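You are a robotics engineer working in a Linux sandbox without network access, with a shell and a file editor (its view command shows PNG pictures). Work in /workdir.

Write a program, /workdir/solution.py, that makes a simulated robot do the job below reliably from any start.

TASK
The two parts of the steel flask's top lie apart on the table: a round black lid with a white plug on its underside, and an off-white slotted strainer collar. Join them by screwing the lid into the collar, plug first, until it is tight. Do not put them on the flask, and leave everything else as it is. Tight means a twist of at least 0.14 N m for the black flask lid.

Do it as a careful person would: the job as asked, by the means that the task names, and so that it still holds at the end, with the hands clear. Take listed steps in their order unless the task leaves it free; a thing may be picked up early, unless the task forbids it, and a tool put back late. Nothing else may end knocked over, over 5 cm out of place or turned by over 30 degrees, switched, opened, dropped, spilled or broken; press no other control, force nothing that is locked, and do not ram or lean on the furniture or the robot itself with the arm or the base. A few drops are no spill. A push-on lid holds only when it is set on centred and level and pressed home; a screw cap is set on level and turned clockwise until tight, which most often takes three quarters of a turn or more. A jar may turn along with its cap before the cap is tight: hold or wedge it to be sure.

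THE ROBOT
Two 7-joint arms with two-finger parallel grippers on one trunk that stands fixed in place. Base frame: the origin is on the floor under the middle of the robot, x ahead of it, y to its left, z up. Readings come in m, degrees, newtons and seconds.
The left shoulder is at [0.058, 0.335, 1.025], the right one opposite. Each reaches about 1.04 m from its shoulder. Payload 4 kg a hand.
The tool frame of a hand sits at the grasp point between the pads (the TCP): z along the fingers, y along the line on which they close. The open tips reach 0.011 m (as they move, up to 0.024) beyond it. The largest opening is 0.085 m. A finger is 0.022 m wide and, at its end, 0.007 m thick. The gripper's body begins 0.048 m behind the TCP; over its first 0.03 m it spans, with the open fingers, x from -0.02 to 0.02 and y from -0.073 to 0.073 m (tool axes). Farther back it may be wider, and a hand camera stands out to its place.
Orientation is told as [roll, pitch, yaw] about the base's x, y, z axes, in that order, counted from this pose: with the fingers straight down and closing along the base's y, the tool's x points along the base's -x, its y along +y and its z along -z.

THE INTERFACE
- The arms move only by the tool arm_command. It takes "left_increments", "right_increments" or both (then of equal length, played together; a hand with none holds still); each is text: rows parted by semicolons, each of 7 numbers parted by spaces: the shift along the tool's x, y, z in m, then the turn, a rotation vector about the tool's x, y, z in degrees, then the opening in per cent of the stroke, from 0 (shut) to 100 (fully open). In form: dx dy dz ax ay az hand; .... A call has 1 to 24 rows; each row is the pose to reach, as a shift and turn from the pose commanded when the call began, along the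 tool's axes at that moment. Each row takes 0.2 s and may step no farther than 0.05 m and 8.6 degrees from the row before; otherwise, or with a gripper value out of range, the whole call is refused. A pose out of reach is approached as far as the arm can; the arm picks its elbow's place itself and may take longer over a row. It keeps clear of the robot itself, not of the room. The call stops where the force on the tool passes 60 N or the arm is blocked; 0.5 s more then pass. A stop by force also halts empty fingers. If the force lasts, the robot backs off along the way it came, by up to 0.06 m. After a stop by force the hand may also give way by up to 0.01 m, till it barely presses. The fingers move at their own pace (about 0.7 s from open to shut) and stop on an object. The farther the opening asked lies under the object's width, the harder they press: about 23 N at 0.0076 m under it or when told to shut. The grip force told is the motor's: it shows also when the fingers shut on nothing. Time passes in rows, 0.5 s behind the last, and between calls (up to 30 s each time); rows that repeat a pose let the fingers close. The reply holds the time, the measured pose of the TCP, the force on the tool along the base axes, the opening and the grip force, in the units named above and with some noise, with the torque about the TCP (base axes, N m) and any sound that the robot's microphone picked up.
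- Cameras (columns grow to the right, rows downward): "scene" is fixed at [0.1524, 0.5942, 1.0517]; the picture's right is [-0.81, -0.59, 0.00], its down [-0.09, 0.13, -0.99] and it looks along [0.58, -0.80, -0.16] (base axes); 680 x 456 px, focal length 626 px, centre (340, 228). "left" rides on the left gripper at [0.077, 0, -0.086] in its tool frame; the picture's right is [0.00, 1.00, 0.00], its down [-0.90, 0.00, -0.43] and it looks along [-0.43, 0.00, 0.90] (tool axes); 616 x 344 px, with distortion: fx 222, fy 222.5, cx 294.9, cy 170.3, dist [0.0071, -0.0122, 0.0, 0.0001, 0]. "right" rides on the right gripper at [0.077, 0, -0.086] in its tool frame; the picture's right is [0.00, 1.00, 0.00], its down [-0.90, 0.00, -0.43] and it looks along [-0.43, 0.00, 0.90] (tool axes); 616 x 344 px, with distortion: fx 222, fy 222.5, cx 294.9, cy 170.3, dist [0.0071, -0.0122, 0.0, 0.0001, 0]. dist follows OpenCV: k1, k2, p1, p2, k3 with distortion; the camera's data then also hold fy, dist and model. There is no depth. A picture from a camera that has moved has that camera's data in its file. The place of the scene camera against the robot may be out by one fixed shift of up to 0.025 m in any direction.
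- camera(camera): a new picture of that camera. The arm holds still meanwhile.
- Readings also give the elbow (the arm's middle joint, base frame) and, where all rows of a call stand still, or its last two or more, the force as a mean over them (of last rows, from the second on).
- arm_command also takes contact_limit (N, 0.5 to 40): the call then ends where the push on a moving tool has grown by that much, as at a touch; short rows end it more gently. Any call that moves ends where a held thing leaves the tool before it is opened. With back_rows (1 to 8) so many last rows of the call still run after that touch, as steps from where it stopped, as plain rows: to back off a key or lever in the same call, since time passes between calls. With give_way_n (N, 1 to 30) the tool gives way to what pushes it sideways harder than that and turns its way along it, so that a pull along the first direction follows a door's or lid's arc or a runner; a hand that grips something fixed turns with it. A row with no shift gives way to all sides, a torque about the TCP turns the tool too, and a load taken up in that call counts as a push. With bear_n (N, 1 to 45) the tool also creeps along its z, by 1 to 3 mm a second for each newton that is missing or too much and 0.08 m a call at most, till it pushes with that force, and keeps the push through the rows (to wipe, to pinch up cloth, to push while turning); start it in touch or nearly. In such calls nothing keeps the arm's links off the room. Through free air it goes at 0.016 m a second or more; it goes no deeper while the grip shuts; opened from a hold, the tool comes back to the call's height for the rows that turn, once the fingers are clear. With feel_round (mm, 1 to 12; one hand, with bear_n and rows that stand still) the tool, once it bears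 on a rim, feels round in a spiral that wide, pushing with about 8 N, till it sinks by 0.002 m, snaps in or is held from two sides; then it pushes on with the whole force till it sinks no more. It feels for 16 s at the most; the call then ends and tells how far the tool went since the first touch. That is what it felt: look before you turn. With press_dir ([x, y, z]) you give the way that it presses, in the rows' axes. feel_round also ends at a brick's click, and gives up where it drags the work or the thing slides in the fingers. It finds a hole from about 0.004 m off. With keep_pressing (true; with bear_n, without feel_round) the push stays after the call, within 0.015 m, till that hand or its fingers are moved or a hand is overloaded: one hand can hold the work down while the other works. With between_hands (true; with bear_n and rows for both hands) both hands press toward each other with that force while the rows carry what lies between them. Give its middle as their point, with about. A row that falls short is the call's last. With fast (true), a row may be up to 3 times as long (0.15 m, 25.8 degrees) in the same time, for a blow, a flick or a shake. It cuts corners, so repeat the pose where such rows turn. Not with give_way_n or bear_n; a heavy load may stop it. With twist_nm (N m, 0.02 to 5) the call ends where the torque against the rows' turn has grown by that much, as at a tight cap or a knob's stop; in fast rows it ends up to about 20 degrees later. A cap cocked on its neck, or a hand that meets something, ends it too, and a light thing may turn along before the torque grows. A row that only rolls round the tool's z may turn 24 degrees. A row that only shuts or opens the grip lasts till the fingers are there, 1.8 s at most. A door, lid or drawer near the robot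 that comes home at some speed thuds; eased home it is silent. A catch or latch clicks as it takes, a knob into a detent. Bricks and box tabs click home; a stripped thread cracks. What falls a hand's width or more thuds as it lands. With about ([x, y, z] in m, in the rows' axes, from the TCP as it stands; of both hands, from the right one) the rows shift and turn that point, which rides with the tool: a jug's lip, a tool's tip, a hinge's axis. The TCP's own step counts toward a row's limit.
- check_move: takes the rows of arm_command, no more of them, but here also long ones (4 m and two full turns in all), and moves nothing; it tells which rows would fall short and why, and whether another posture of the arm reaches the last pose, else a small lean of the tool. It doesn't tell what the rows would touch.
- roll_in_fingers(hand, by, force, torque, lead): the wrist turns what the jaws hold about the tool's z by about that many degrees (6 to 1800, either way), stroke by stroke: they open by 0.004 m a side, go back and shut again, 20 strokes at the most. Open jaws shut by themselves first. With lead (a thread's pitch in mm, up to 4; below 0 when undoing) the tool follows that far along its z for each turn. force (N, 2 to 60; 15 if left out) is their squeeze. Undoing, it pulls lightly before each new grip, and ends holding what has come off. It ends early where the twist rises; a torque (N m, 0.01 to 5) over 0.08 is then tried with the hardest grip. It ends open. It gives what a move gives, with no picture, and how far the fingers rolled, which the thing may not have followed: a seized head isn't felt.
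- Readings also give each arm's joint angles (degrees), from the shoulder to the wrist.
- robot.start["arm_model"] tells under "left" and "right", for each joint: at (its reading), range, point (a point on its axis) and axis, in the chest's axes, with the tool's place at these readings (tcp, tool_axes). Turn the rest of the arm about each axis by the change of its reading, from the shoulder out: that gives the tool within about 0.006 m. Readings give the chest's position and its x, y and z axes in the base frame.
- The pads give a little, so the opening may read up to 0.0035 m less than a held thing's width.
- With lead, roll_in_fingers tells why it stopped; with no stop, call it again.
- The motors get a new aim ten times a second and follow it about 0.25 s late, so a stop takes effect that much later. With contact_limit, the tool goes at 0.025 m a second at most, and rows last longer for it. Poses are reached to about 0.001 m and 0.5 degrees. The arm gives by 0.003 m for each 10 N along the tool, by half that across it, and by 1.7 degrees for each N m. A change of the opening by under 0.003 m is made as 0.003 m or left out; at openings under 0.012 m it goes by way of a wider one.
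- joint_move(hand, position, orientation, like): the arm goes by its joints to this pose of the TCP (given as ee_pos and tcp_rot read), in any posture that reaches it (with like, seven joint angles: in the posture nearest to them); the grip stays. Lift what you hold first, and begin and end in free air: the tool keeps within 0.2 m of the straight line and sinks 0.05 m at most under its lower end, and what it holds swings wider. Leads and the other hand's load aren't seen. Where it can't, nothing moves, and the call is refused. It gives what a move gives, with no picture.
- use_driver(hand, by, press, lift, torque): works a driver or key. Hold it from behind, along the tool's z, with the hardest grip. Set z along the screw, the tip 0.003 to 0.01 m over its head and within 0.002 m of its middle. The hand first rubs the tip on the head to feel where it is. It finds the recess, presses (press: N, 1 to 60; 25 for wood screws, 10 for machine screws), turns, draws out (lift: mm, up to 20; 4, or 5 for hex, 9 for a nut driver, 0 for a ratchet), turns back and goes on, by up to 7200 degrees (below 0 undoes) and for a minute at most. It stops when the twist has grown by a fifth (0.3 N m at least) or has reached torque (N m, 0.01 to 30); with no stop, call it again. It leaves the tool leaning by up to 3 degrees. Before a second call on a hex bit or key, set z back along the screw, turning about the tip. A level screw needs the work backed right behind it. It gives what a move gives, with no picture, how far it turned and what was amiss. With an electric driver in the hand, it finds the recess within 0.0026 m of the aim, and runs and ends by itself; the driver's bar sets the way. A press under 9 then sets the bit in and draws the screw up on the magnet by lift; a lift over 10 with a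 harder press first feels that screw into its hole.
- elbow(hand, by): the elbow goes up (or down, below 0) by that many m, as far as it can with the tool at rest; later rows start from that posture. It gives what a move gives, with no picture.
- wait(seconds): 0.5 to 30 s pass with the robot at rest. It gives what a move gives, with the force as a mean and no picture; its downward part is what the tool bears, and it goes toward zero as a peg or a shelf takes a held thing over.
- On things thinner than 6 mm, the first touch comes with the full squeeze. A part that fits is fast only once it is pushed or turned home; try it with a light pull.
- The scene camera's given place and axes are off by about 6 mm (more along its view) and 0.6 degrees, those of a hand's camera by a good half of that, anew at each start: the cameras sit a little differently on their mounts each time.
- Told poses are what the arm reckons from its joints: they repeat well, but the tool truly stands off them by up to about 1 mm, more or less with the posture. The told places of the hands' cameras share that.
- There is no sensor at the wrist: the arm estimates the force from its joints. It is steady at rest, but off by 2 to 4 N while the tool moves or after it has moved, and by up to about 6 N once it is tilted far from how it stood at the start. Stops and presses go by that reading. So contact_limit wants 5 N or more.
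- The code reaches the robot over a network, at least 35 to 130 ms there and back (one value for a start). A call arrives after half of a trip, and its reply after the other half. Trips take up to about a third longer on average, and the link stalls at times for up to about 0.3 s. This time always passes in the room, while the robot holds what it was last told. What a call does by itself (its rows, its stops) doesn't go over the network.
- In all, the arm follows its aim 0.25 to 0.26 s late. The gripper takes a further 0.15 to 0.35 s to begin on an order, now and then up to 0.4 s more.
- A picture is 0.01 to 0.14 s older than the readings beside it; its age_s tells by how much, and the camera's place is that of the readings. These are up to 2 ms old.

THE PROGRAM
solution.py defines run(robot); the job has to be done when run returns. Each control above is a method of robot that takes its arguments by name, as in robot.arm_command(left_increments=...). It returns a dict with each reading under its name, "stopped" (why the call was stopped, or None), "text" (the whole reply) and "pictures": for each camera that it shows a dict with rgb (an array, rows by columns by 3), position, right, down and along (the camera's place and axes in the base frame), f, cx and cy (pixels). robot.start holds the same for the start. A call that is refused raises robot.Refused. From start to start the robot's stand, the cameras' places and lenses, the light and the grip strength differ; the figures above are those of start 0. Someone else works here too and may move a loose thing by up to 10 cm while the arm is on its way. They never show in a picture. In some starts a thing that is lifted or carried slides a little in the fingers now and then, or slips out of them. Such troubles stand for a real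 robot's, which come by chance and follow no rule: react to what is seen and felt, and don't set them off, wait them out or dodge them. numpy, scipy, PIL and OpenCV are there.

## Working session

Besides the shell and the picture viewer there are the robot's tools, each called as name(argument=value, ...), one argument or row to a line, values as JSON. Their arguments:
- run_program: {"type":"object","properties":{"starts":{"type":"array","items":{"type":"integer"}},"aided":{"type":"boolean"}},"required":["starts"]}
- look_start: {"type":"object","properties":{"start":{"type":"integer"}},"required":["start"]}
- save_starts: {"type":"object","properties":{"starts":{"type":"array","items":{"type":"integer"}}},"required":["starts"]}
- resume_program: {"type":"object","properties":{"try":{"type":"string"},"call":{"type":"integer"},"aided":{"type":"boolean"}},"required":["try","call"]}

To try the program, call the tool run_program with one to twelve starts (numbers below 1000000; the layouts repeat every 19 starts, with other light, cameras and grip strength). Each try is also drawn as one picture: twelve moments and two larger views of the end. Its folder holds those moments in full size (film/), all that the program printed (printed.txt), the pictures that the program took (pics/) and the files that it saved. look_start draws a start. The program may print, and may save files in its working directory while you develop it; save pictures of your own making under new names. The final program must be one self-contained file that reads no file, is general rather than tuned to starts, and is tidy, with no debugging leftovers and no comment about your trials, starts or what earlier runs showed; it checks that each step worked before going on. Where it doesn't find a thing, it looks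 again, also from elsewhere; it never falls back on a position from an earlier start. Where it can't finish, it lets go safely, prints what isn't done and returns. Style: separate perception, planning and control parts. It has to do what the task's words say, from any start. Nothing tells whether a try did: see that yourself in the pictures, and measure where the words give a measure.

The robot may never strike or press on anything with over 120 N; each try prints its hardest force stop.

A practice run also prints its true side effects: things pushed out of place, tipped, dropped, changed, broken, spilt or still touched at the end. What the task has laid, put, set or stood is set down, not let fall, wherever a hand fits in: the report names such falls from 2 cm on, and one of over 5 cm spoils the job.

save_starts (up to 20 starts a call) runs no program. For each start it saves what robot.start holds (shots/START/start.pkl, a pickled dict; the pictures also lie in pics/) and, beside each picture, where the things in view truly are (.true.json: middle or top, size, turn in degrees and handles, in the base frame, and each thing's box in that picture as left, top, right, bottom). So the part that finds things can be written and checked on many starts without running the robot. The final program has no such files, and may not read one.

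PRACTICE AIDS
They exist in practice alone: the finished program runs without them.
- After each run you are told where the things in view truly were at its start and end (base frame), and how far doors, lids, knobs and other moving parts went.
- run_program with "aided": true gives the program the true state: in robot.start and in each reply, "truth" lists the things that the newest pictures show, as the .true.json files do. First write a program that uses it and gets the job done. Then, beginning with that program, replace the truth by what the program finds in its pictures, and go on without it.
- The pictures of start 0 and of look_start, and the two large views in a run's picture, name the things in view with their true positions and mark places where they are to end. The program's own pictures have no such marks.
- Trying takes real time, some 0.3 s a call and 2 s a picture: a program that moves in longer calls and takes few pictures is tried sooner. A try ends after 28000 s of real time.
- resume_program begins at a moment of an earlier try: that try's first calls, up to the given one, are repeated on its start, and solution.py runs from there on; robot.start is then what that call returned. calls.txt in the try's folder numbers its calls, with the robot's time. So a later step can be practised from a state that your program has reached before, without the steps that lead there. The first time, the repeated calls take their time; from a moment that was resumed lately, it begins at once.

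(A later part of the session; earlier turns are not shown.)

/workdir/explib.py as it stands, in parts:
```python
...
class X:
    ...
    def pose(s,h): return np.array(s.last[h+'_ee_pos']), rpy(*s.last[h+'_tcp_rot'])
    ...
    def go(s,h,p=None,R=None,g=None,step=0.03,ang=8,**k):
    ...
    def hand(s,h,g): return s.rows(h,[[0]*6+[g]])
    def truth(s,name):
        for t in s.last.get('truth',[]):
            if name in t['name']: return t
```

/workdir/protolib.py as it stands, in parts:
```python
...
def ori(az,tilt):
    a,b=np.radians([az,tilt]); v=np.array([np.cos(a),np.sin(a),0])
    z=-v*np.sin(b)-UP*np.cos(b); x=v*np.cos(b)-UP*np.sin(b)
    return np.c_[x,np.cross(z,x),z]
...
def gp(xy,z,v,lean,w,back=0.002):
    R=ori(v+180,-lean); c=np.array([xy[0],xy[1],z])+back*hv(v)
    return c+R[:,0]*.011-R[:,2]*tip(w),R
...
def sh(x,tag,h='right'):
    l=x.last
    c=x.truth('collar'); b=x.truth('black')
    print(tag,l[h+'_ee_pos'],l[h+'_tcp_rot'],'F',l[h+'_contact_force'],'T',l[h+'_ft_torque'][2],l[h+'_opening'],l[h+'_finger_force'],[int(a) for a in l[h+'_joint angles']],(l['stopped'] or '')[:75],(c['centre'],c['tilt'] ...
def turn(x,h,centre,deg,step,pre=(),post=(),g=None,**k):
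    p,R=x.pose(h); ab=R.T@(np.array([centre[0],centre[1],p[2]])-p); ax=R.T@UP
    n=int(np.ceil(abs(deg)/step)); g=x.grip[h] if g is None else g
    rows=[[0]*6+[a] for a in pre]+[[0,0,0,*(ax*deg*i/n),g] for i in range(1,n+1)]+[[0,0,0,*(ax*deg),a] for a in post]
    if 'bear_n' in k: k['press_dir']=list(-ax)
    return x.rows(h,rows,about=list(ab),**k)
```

```bash
cd /workdir && ls && cat explib.py protolib.py proto.py && cat kin.py
```

```text
col.py
col2.py
dump.py
exp1.py
exp2.py
exp3.py
exp4.py
exp5.py
exp6.py
exp7.py
expc.py
explib.py
k2.py
kin.py
mont.py
ov.py
pics
proto.py
protolib.py
runs
shots
solution.py
start0
import numpy as np, json
from scipy.spatial.transform import Rotation as Rot
R0=np.diag([-1.,1,-1])
def rpy(r,p,y): return Rot.from_euler('xyz',[r,p,y],degrees=True).as_matrix()@R0
class X:
    def __init__(s,robot):
        s.r=robot; s.last=robot.start; s.grip={h:min(100,robot.start[h+'_opening']/0.085*100) for h in('left','right')}
    def pose(s,h): return np.array(s.last[h+'_ee_pos']), rpy(*s.last[h+'_tcp_rot'])
    def show(s,tag,h):
        l=s.last
        print(tag,'t',l['t'],h,l[h+'_ee_pos'],l[h+'_tcp_rot'],'F',l[h+'_contact_force'],'T',l[h+'_ft_torque'],'op',l[h+'_opening'],l[h+'_finger_force'],'stop',l['stopped'],list(l.get('pictures',{})))
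    def rows(s,h,rows,**k):
        txt='; '.join(' '.join(f'{v:.5f}' for v in r) for r in rows)
        s.last=s.r.arm_command(**{h+'_increments':txt},**k); s.grip[h]=rows[-1][6]
        return s.last
    def go(s,h,p=None,R=None,g=None,step=0.03,ang=8,**k):
        while True:
            p0,Ra=s.pose(h)
            p1=p0 if p is None else np.array(p,float); R1=Ra if R is None else R
            d=Ra.T@(p1-p0); w=np.degrees(Rot.from_matrix(Ra.T@R1).as_rotvec())
            n=max(1,int(np.ceil(max(np.linalg.norm(d)/step,np.linalg.norm(w)/ang))))
            gg=s.grip[h] if g is None else g
            s.rows(h,[[*(d*i/n),*(w*i/n),gg] for i in range(1,min(n,24)+1)],**k)
            if n<=24 or s.last['stopped']: return s.last
    def hand(s,h,g): return s.rows(h,[[0]*6+[g]])
    def truth(s,name):
        for t in s.last.get('truth',[]):
            if name in t['name']: return t
UP=np.array([0,0,1.])
def ori(az,tilt):
    a,b=np.radians([az,tilt]); v=np.array([np.cos(a),np.sin(a),0])
    z=-v*np.sin(b)-UP*np.cos(b); x=v*np.cos(b)-UP*np.sin(b)
    return np.c_[x,np.cross(z,x),z]
def tip(w): return 0.0113+np.sqrt(.057**2-(w/2-.0047)**2)-.0427
def hv(a): return np.array([np.cos(np.radians(a)),np.sin(np.radians(a)),0])
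def gp(xy,z,v,lean,w,back=0.002):
    R=ori(v+180,-lean); c=np.array([xy[0],xy[1],z])+back*hv(v)
    return c+R[:,0]*.011-R[:,2]*tip(w),R
def pic(x,cam,tag):
    r=x.r.camera(camera=cam)
    t={n:[a for a in r.get('truth',[]) if n in a['name']] for n in('collar','black')}
    t={n:(a[0]['centre'],a[0]['tilt'],a[0]['yaw']) for n,a in t.items() if a}
    x.n=getattr(x,'n',0)+1
    import pickle
    pickle.dump(dict(pic=r['pictures'][cam],cam=cam,tag=tag,truth=t,pose=x.pose(cam if cam!='scene' else 'right')),open(f'shot{x.n:02d}_{tag}.pkl','wb'))
    return {n:np.array(a[0]) for n,a in t.items()}
def sh(x,tag,h='right'):
    l=x.last
    c=x.truth('collar'); b=x.truth('black')
    print(tag,l[h+'_ee_pos'],l[h+'_tcp_rot'],'F',l[h+'_contact_force'],'T',l[h+'_ft_torque'][2],l[h+'_opening'],l[h+'_finger_force'],[int(a) for a in l[h+'_joint angles']],(l['stopped'] or '')[:75],(c['centre'],c['tilt'],b['centre'],'rel',(b['yaw']-c['yaw'])%360) if c and b else None)
def turn(x,h,centre,deg,step,pre=(),post=(),g=None,**k):
    p,R=x.pose(h); ab=R.T@(np.array([centre[0],centre[1],p[2]])-p); ax=R.T@UP
    n=int(np.ceil(abs(deg)/step)); g=x.grip[h] if g is None else g
    rows=[[0]*6+[a] for a in pre]+[[0,0,0,*(ax*deg*i/n),g] for i in range(1,n+1)]+[[0,0,0,*(ax*deg),a] for a in post]
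    if 'bear_n' in k: k['press_dir']=list(-ax)
    return x.rows(h,rows,about=list(ab),**k)
UP=np.array([0,0,1.])
def ori(az,tilt):
    a,b=np.radians([az,tilt]); v=np.array([np.cos(a),np.sin(a),0])
    z=-v*np.sin(b)-UP*np.cos(b); x=v*np.cos(b)-UP*np.sin(b)
    return np.c_[x,np.cross(z,x),z]
def tip(w): return 0.0113+np.sqrt(.057**2-(w/2-.0047)**2)-.0427
def hv(a): return np.array([np.cos(np.radians(a)),np.sin(np.radians(a)),0])
def gp(xy,z,v,lean,w,back=0.002):
    R=ori(v+180,-lean); c=np.array([xy[0],xy[1],z])+back*hv(v)
    return c+R[:,0]*.011-R[:,2]*tip(w),R
def pic(x,cam,tag):
    r=x.r.camera(camera=cam)
    t={n:[a for a in r.get('truth',[]) if n in a['name']] for n in('collar','black')}
    t={n:(a[0]['centre'],a[0]['tilt'],a[0]['yaw']) for n,a in t.items() if a}
    x.n=getattr(x,'n',0)+1
    import pickle
    pickle.dump(dict(pic=r['pictures'][cam],cam=cam,tag=tag,truth=t,pose=x.pose(cam if cam!='scene' else 'right')),open(f'shot{x.n:02d}_{tag}.pkl','wb'))
    return {n:np.array(a[0]) for n,a in t.items()}
def sh(x,tag,h='right'):
    l=x.last
    c=x.truth('collar'); b=x.truth('black')
    print(tag,l[h+'_ee_pos'],l[h+'_tcp_rot'],'F',l[h+'_contact_force'],'T',l[h+'_ft_torque'][2],l[h+'_opening'],l[h+'_finger_force'],[int(a) for a in l[h+'_joint angles']],(l['stopped'] or '')[:75],(c['centre'],c['tilt'],b['centre'],'rel',(b['yaw']-c['yaw'])%360) if c and b else None)
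def turn(x,h,centre,deg,step,pre=(),post=(),g=None,**k):
    p,R=x.pose(h); ab=R.T@(np.array([centre[0],centre[1],p[2]])-p); ax=R.T@UP
    n=int(np.ceil(abs(deg)/step)); g=x.grip[h] if g is None else g
    rows=[[0]*6+[a] for a in pre]+[[0,0,0,*(ax*deg*i/n),g] for i in range(1,n+1)]+[[0,0,0,*(ax*deg),a] for a in post]
    if 'bear_n' in k: k['press_dir']=list(-ax)
    return x.rows(h,rows,about=list(ab),**k)
def run(robot):
    x=X(robot); T=0.74; U=85; V=U+180
    x.go('left',[0.52,0.36,1.02])
    x.go('right',[0.58,-0.10,1.02],ori(180,5)); t=pic(x,'right','survey')
    c,l=t['collar'],t['black']
    x.go('right',[0.60,-0.10,1.02],ori(100,-25)); t=pic(x,'right','survey')
    p,R=gp(l,T+0.003,U,64,.073,0.001)
    x.go('left',p+[0,0.08,0.2],R); l=pic(x,'left','lid')['black']
    p,R=gp(l,T+0.003,U,64,.073,0.001)
    x.go('left',p+[0,0.0,0.07],R); l=pic(x,'left','lid')['black']
    p,R=gp(l,T+0.003,U,64,.073,0.001)
    x.go('left',p+[0,0.0,0.03],R); l=pic(x,'left','lid')['black']
    x.go('left',p-[0,0,0.006],R,step=0.003,contact_limit=6); sh(x,'ltouch','left')
    x.go('left',x.pose('left')[0]+[0,0,0.003],R); sh(x,'lat','left')
    x.hand('left',0); sh(x,'lgrip','left'); l=pic(x,'left','lidheld')['black']
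    p,R=gp(l,T+0.15,V,45,.064,0.04); x.go('right',p,R); pic(x,'right','lid')
    p,R=gp(l,T+0.07,V,45,.064); x.go('right',p,R); sh(x,'overlid'); l=pic(x,'right','lid')['black']
    p,R=gp(c,T+0.07,V-10,45,.064); x.go('right',p,R); sh(x,'overcollar'); c=pic(x,'right','collar')['collar']
    p,R=gp(c,T+0.07,V-10,45,.064); x.go('right',p,R); c=pic(x,'right','collar')['collar']
    p,R=gp(c,T+0.023,V-10,45,.064); x.go('right',p,R,step=0.012); pic(x,'right','collar')
    x.hand('right',0); sh(x,'grip'); pic(x,'right','held')
    x.go('right',p+[0,0,0.032],step=0.012)
    p,R=gp(l,T+0.055,V+10,45,.064); x.go('right',p,R,step=0.015); sh(x,'over'); pic(x,'right','over')
    x.go('right',p-[0,0,0.03],R,step=0.002,contact_limit=6); sh(x,'set'); pic(x,'right','set')
    z0=x.pose('right')[0][2]
    turn(x,'right',l,-22,4,bear_n=8); sh(x,'first')
    done=22
    for k in range(17):
        x.hand('right',88)
        base=x.last['left_ft_torque'][2]
        p,R=gp(l,T+0.0385-0.004*min(done,360)/360,V+12,45,.064)
        x.go('right',p,R,ang=8); x.hand('right',0)
        if done<310:
            turn(x,'right',l,-24,6); done+=24
            if k%3==0: sh(x,'stroke'); print('    left dT',round(x.last['left_ft_torque'][2]-base,2),x.last['left_contact_force'],x.last['left_ee_pos'])
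        else:
            for j in range(6):
                turn(x,'right',l,-4,2); done+=4; sh(x,'fine'); print('    left dT',round(x.last['left_ft_torque'][2]-base,2),x.last['left_contact_force'],x.last['left_tcp_rot'],x.last.get('sound'))
            if done>400: break
    pic(x,'scene','two'); pic(x,'right','two'); pic(x,'left','two')
    x.hand('right',100); x.go('right',x.pose('right')[0]+[0,0,0.05]); pic(x,'right','asm'); x.hand('left',100)
    p,R=x.pose('left'); x.go('left',p-R[:,2]*0.1+[0,0,0.03]); pic(x,'left','asm')
import numpy as np, pickle
from scipy.spatial.transform import Rotation as Rot
from scipy.optimize import least_squares
class Arm:
    def __init__(s,start,h):
        m=start['arm_model'][h]; s.at=np.array(m['at']); s.rng=np.array(m['range']); s.pt=np.array(m['point'])+start['chest position']
        s.ax=np.array(m['axis']); s.ax/=np.linalg.norm(s.ax,axis=1)[:,None]; s.tcp=np.array(m['tcp'])+start['chest position']; s.R=np.array(m['tool_axes']).T
    def fk(s,q):
        R=np.eye(3); t=np.zeros(3); pts=[]
        for i in range(7):
            pts.append(R@s.pt[i]+t)
            Ri=Rot.from_rotvec(s.ax[i]*np.radians(q[i]-s.at[i])).as_matrix()
            t=t+R@(s.pt[i]-Ri@s.pt[i]); R=R@Ri
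        return R@s.tcp+t,R@s.R,pts
    def ik(s,p,R,q0):
        def f(q):
            a,B,_=s.fk(q)
            return np.r_[(a-p)*1000,np.degrees(Rot.from_matrix(B@R.T).as_rotvec())*5,(q-q0)*0.005]
        q0=np.clip(q0,s.rng[:,0]+.1,s.rng[:,1]-.1)
        r=least_squares(f,q0,bounds=(s.rng[:,0],s.rng[:,1]))
        return r.x,np.linalg.norm(r.fun[:6])
def ori(az,tilt):
    a,b=np.radians([az,tilt]); v=np.array([np.cos(a),np.sin(a),0]); up=np.array([0,0,1.])
    z=-v*np.sin(b)-up*np.cos(b); x=v*np.cos(b)-up*np.sin(b)
    return np.c_[x,np.cross(z,x),z]
if __name__=='__main__':
    st=pickle.load(open('shots/3/start.pkl','rb'))
    L,Rr=Arm(st,'left'),Arm(st,'right')
    np.set_printoptions(precision=0,suppress=True)
    for lid in [(0.644,0.078),(0.694,0.128)]:
        for u in (60,75,90,110,135,160,180):
            for dq in(0,-300):
                q,e=L.ik(np.r_[lid,0.758],ori(u+180,-70),L.at+[0,0,0,0,0,0,dq]); print('hold',lid,u,q,round(e,1),np.round(L.fk(q)[2][3]*100))
        for v in (180,200,220,240,260,280):
            for dq in(0,-300):
                q,e=Rr.ik(np.r_[lid,0.79],ori(v,25),Rr.at+[0,0,0,0,0,0,dq]); print('screw',lid,v,q,round(e,1))
```

```bash
cd /workdir && cat mont.py dump.py col.py col2.py; ls runs runs/011_start7 shots shots/0; cat shots/0/pics/*right*.json | head -150
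```

```text
import sys,glob,pickle,numpy as np,cv2
d=sys.argv[1]; fs=sorted(glob.glob(f'runs/{d}/shot*.pkl'))
if len(sys.argv)>2: fs=[fs[int(i)] for i in sys.argv[2].split(',')]
ims=[]
for f in fs:
    s=pickle.load(open(f,'rb')); im=cv2.resize(np.ascontiguousarray(s['pic']['rgb'][:,:,::-1]),(616,344)); cv2.putText(im,f.split('/')[-1],(5,15),0,0.5,(0,255,0),1); ims.append(im)
while len(ims)%3: ims.append(ims[0]*0)
cv2.imwrite('pics/mont.jpg',np.vstack([np.hstack(ims[i:i+3]) for i in range(0,len(ims),3)]))
import pickle,json,sys
import numpy as np
for i in range(19):
    s=pickle.load(open(f'shots/{i}/start.pkl','rb'))
    print('==',i,s['left_ee_pos'],s['left_tcp_rot'],s['right_ee_pos'],s['right_tcp_rot'],s['chest position'], 'scene',s['pictures']['scene']['position'],s['pictures']['scene']['along'])
    th={}
    for c in ['scene','left','right']:
        for t in json.load(open(f'shots/{i}/pics/000_{c}.true.json'))['things']:
            th.setdefault(t['name'],[t,[]])[1].append(c[0])
    for n,(t,cs) in th.items():
        print('   ',n,t['centre'],t.get('size'),t.get('yaw'),t.get('tilt'),t.get('foot_top_z'),''.join(cs))
import numpy as np
from scipy.spatial import cKDTree
from kin import ori
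def tip(w): return 0.0113+np.sqrt(.057**2-(w/2-.0047)**2)-.0427
def box(x,y,z,s=0.002):
    g=[np.linspace(min(a),max(a),max(2,int(abs(a[1]-a[0])/s)+1)) for a in (x,y,z)]
    P=np.stack(np.meshgrid(*g,indexing='ij'),-1); m=np.ones(P.shape[:3],bool); m[1:-1,1:-1,1:-1]=False
    return P[m]
def hand(w):
    t=tip(w); parts={}
    f=[box((-.011,.011),(w/2,w/2+.007),(t-.0375,t),.001),box((-.008,.008),(w/2+.007,w/2+.014),(t-.04,t-.003),.001)]
    l=[box((-.0135,.0135),(w/2+.002,w/2+.03),(t-.036,t-.055)),box((-.0135,.0135),(w/2+.015,min(.073,w/2+.035)),(t-.045,-.085))]
    for a in np.linspace(0,1,20):
        y=(w/2+.008)*(1-a)+.013*a; z=(t-.042)*(1-a)-.07*a
        l.append(box((-.0195,.0195),(y-.006,y+.006),(z-.004,z+.004),.004))
    for n,v in (('finger',f),('link',l)):
        v=np.vstack(v); parts[n]=np.vstack([v,v*[1,-1,1]])
    a=np.linspace(0,2*np.pi,60)
    parts['body']=np.vstack([box((-.02,.02),(-.04,.04),(-.048,-.09),.003)]+[np.c_[.04*np.cos(a),.04*np.sin(a),a*0+z] for z in np.arange(-.3,-.088,.004)])
    parts['block']=box((-.055,-.03),(-.018,.018),(-.078,-.117),.003)
    c=box((-.014,.014),(-.021,.021),(-.026,0),.003); s,k=.43,.903
    parts['cam']=np.c_[.077+k*c[:,0]-s*c[:,2],c[:,1],-.086+s*c[:,0]+k*c[:,2]]
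    parts['white']=box((.03,.09),(-.046,.046),(-.135,-.158),.004)
    return parts
def place(w,R,ptip):
    o=ptip-R[:,2]*tip(w)
    return {n:v@R.T+o for n,v in hand(w).items()},o
if __name__=='__main__':
    for al in (25,30):
        R=ori(180,al-90); a=np.radians(al)
        low=np.array([0.001,0,0.743]); H,o=place(.073,R,low+R[:,0]*.011)
        print('alpha',al,'tcp',o.round(4),{n:round(v[:,2].min(),3) for n,v in H.items()})
        T={n:cKDTree(v) for n,v in H.items()}
        for be in (20,30,40):
            for zt in (0.775,):
                row=[]
                for ph in (0,10,20,30,45,60,75,90):
                    best=(1,)
                    for w in (.064,.072):
                        R2=ori(180+ph,be); S,o2=place(w,R2,np.array([0,0,zt])-R2[:,2]*(tip(.064)-tip(w)))
                        for n,v in S.items():
                            for m,t in T.items():
                                d=t.query(v,distance_upper_bound=.04)[0].min()
                                if d<best[0]: best=(d,n[:2]+'-'+m[:2])
                    row.append(f'{ph}:{best[0]*1000:.0f}{best[1]}')
                print('  lean',be,zt,' '.join(row),'low',round(min(v[:,2].min() for n,v in S.items() if n!='finger'),3))
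from col import *
for al in (25,28):
    R=ori(180,al-90)
    low=np.array([0.001,0,0.743]); H,o=place(.073,R,low+R[:,0]*.011)
    print('alpha',al,'tcp',o.round(4),{n:round(float(v[:,2].min()),3) for n,v in H.items()})
    T={n:cKDTree(v) for n,v in H.items()}
    for be in (35,40,45,50):
        for zt in (0.774,0.777):
            row=[]
            for ph in (0,10,15,20,30):
                best=(1,); b2=(1,'')
                for w in (.064,.074):
                    R2=ori(ph,-be); f=np.array([np.cos(np.radians(ph)),np.sin(np.radians(ph)),0])
                    S,o2=place(w,R2,np.array([0,0,zt])-0.002*f+R2[:,0]*.011-R2[:,2]*(tip(.064)-tip(w)))
                    for n,v in S.items():
                        for m,t in T.items():
                            d=t.query(v,distance_upper_bound=.05)[0].min()
                            if d<best[0]: best=(d,n[:2]+'-'+m[:2])
                            if d<b2[0] and n not in('finger','link') : b2=(d,n[:2]+'-'+m[:2])
                row.append(f'{ph}:{best[0]*1000:.0f}{best[1]}/{b2[0]*1000:.0f}{b2[1]}')
            print('  lean',be,zt,' '.join(row),'low',round(min(v[:,2].min() for n,v in S.items() if n!='finger'),3))
runs:
002_start3
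003_start3
004_start3
005_start3
006_start3
007_start3
008_start3
009_start3
010_start7
011_start7
012_start7

runs/011_start7:
calls.txt
film
film.png
pics
printed.txt
shot01_survey.pkl
shot02_survey.pkl
shot03_lid.pkl
shot04_lid.pkl
shot05_lid.pkl
shot06_lidheld.pkl
shot07_lid.pkl
shot08_lid.pkl
shot09_collar.pkl
shot10_collar.pkl
shot11_collar.pkl
shot12_held.pkl
shot13_over.pkl
shot14_set.pkl
shot15_two.pkl
shot16_two.pkl
shot17_two.pkl
shot18_asm.pkl
shot19_asm.pkl
solution.py

shots:
0
1
10
11
12
13
14
15
16
17
18
2
3
4
5
6
7
8
9

shots/0:
pics
start.pkl
{"position": [0.3641, -0.1299, 1.1244], "right": [0.0009, 1.0, -0.0003], "down": [0.903, -0.0007, 0.4297], "along": [0.4297, -0.0006, -0.903], "f": 222.0, "cx": 294.9, "cy": 170.3, "fy": 222.5, "dist": [0.0071, -0.0122, 0.0, 0.0001, 0], "model": "radial", "age_s": 0.03}{"time_s": 0.0, "things": [{"name": "white strainer collar", "centre": [0.686, -0.052, 0.758], "size": [0.064, 0.062, 0.037], "yaw": -90.0, "tilt": 180, "foot_top_z": [0.74, 0.777], "box": [317, 220, 349, 254]}, {"name": "black flask lid", "centre": [0.644, 0.078, 0.752], "size": [0.073, 0.073, 0.025], "yaw": -90.0, "tilt": 180, "foot_top_z": [0.74, 0.765], "box": [377, 200, 416, 230]}, {"name": "folded wipe", "centre": [0.746, 0.084, 0.74], "corners": [[0.811, 0.148, 0.74], [0.732, 0.179, 0.74], [0.668, 0.022, 0.74], [0.778, -0.014, 0.74]], "top_z": 0.741, "own_corners": [[0.811, 0.148, 0.74], [0.778, -0.014, 0.74], [0.72, 0.008, 0.74], [0.805, 0.144, 0.741]], "lies_open": 0.63, "box": [345, 224, 432, 271]}, {"name": "crumpled wipe", "centre": [0.591, -0.052, 0.748], "corners": [[0.618, 0.009, 0.749], [0.591, 0.048, 0.748], [0.54, -0.071, 0.75], [0.599, -0.149, 0.74]], "top_z": 0.763, "own_corners": [[0.568, 0.014, 0.745], [0.54, -0.071, 0.75], [0.613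, -0.13, 0.749], [0.606, 0.031, 0.743]], "lies_open": 0.51, "box": [286, 172, 385, 215]}, {"name": "wipe pack lid", "centre": [0.635, -0.255, 0.79], "handles": [[0.623, -0.225, 0.79]], "moves": "turns", "axis": [0.93, 0.37, 0.0], "pivot": [0.645, -0.281, 0.789], "now": -0.0, "shut_open": [0.0, 150.0], "box": [205, 204, 250, 248]}, {"name": "used toothpick", "centre": [0.647, 0.002, 0.741], "size": [0.065, 0.002, 0.002], "yaw": -114.0, "tilt": 0, "foot_top_z": [0.74, 0.742]}, {"name": "wet wipe pack", "centre": [0.635, -0.255, 0.766], "size": [0.216, 0.118, 0.051], "yaw": -158.0, "tilt": 0, "foot_top_z": [0.74, 0.791], "box": [177, 161, 279, 261]}, {"name": "water bottle", "centre": [0.869, -0.004, 0.829], "size": [0.069, 0.067, 0.179], "yaw": -90.0, "tilt": 0, "foot_top_z": [0.74, 0.919], "box": [332, 280, 376, 363]}, {"name": "steel flask", "centre": [0.821, -0.08, 0.846], "size": [0.064, 0.064, 0.213], "yaw": 150.0, "tilt": 0, "foot_top_z": [0.74, 0.953], "box": [303, 266, 340, 344]}, {"name": "battery cover", "centre": [0.963, 0.164, 0.773], "size": [0.048, 0.024, 0.002], "yaw": -75.0, "tilt": 180, "foot_top_z": [0.772, 0.774]}]}
```

```bash
cd /workdir && python3 mont.py 011_start7 0,1,2,3,4,5,6,7,8
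```

```text
(no output)
```

View /workdir/pics/mont.jpg

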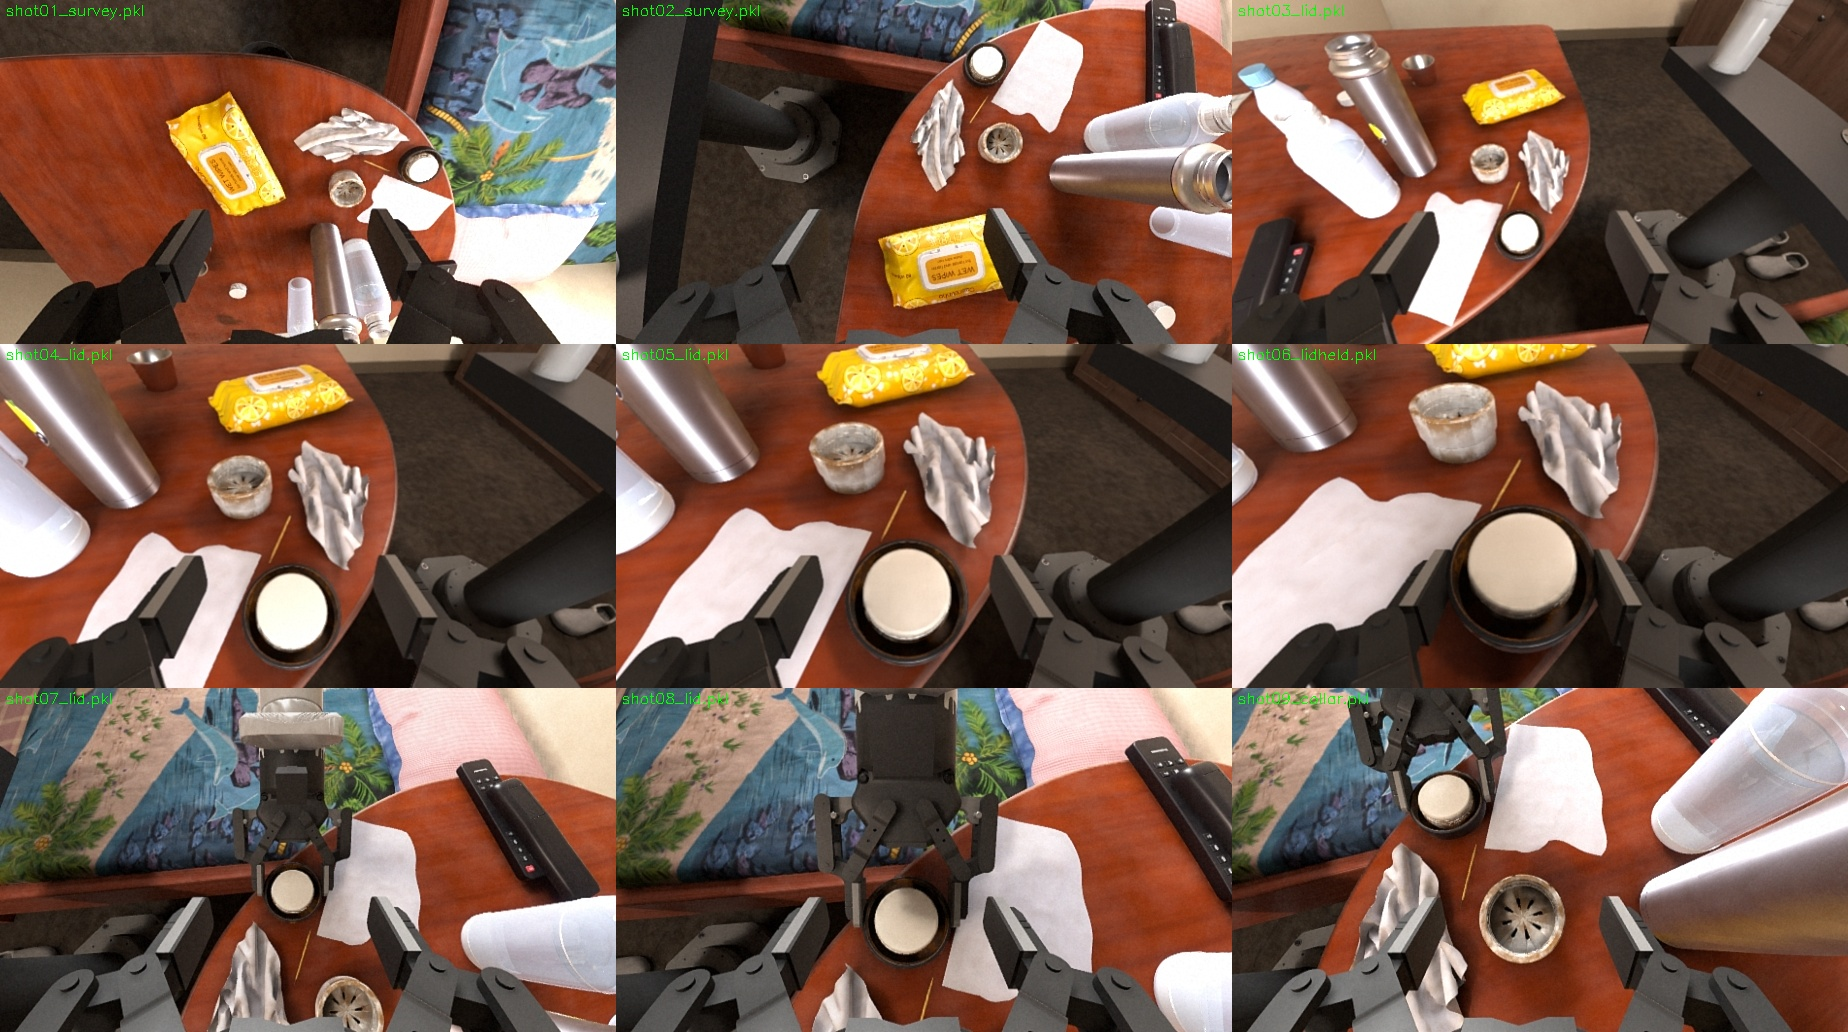

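```bash
cd /workdir && python3 mont.py 011_start7 9,10,11,12,13,15,16,17,18
```

```text
(no output)
```

View /workdir/pics/mont.jpg

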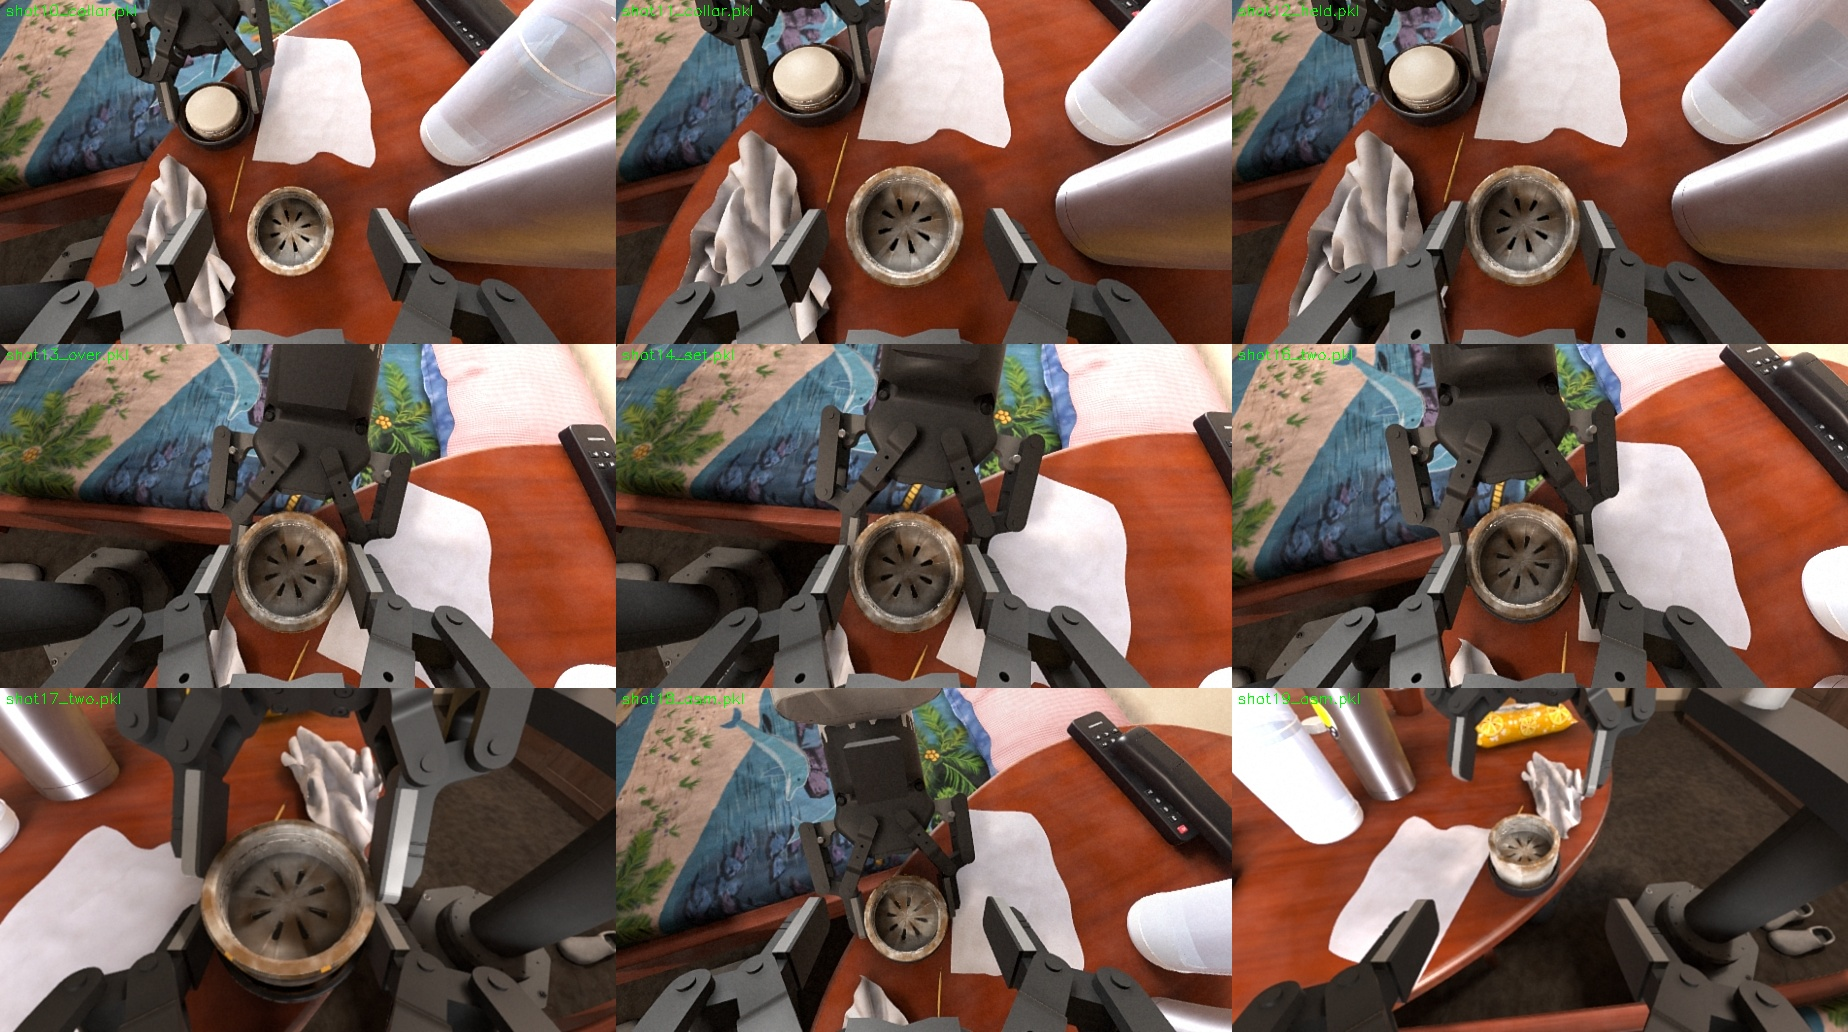

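```bash
cd /workdir && cat > exp8.py <<'EOF'
import pickle
def pic2(x,cam,tag):
    r=x.r.camera(camera=cam)
    t={n:[a for a in r.get('truth',[]) if n in a['name']] for n in('collar','black')}
    t={n:(a[0]['centre'],a[0]['tilt'],a[0]['yaw']) for n,a in t.items() if a}
    x.n=getattr(x,'n',0)+1
    pickle.dump(dict(pic=r['pictures'][cam],cam=cam,tag=tag,truth=t,all=r.get('truth'),pose=x.pose(cam if cam!='scene' else 'right')),open(f'shot{x.n:02d}_{tag}.pkl','wb'))
    for a in r.get('truth',[]):
        n=a['name']; c=np.array(a['centre'])
        if n in x.seen and np.linalg.norm(c-x.seen[n])>0.006 and tag not in('over','set','asm','back','end'): print('MOVED',tag,n,x.seen[n],c,a.get('tilt'))
        x.seen[n]=c
    return x.seen['white strainer collar'],x.seen['black flask lid']
def run(robot):
    x=X(robot); T=0.74; U=85; V=U+180; x.seen={a['name']:np.array(a['centre']) for a in robot.start['truth']}
    x.go('left',[0.52,0.36,1.02])
    x.go('right',[0.58,-0.10,1.02],ori(180,5)); c,l=pic2(x,'right','survey')
    p,R=gp(l,T+0.003,U,64,.073,0.001)
    x.go('left',p+[0,0.08,0.2],R); c,l=pic2(x,'left','lid')
    for hgt in (0.10,0.04):
        for k in range(3):
            p,R=gp(l,T+0.003,U,64,.073,0.001)
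            x.go('left',p+[0,0.0,hgt],R); l0=l; c,l=pic2(x,'left','lid')
            if np.linalg.norm(l-l0)<0.003: break
    x.go('left',p,R,step=0.005,contact_limit=6)
    if x.last['stopped']: sh(x,'ltouch','left')
    x.hand('left',0); print('lgrip',x.last['left_opening'],x.last['left_finger_force']); c,l=pic2(x,'left','lidheld')
    p,R=gp(l,T+0.17,V-20,45,.064,0.04); x.go('right',p,R); pic2(x,'right','lid')
    p,R=gp(l,T+0.07,V,45,.064); x.go('right',p,R); c,l=pic2(x,'right','lid')
    for k in range(3):
        p,R=gp(c,T+0.07,V-10,45,.064); x.go('right',p,R); c0=c; c,l=pic2(x,'right','collar')
        if np.linalg.norm(c-c0)<0.003: break
    p,R=gp(c,T+0.023,V-10,45,.064); x.go('right',p,R,step=0.012); pic2(x,'right','collar')
    x.hand('right',0); print('rgrip',x.last['right_opening'],x.last['right_finger_force']); c0,l=pic2(x,'right','held')
    x.go('right',p+[0,0,0.032],step=0.012)
    if x.last['stopped']: sh(x,'lift')
    p,R=gp(l,T+0.055,V+10,45,.064); x.go('right',p,R,step=0.015); c,l=pic2(x,'right','over'); print('over',c-l,x.truth('collar')['tilt'],x.last['right_opening'],x.last['stopped'])
    if x.last['right_opening']<0.055: return
    x.go('right',p-[0,0,0.03],R,step=0.002,contact_limit=6); c,l=pic2(x,'right','set'); print('set',c-l,x.last['right_ee_pos'][2])
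    turn(x,'right',l,-22,4)
    done=22; log=[]
    for k in range(18):
        x.hand('right',88)
        base=x.last['left_ft_torque'][2]
        p,R=gp(l,T+0.0385-0.004*min(done,360)/360,V+12,45,.064)
        x.go('right',p,R,ang=8); x.hand('right',0)
        if done<330:
            turn(x,'right',l,-24,6); done+=24; d=x.last['left_ft_torque'][2]-base; log.append(round(d,2))
        else:
            for j in range(8):
                turn(x,'right',l,-3,3); done+=3; d=x.last['left_ft_torque'][2]-base; log.append((done,round(d,2)))
                if d<-0.5: break
            if d<-0.5: break
        if k in(3,8): pic2(x,'right','set')
    print(log); pic2(x,'right','set')
    x.hand('right',100); p,R=gp(l,T+0.034,V,45,.064); x.go('right',p,R); x.hand('left',100)
    q,Q=x.pose('left'); x.go('left',q-Q[:,2]*0.1+[0,0,0.03]); pic2(x,'left','asm'); _,l=pic2(x,'right','asm')
    p,R=gp(l,T+0.034,V,45,.064); x.go('right',p,R); x.hand('right',0); x.go('right',p+[0,0,0.015],step=0.005); pic2(x,'right','back')
    p,R=gp(c0,T+0.049,V-10,45,.064); x.go('right',p,R,step=0.015); c,l=pic2(x,'right','back'); print('back',c,l,x.last['right_opening'],x.last['stopped'])
    x.go('right',p-[0,0,0.02],R,step=0.002,contact_limit=6); x.hand('right',100); x.go('right',p+[0,0,0.06]); pic2(x,'right','end')
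EOF
cat explib.py protolib.py exp8.py > solution.py
```

```text
(no output)
```

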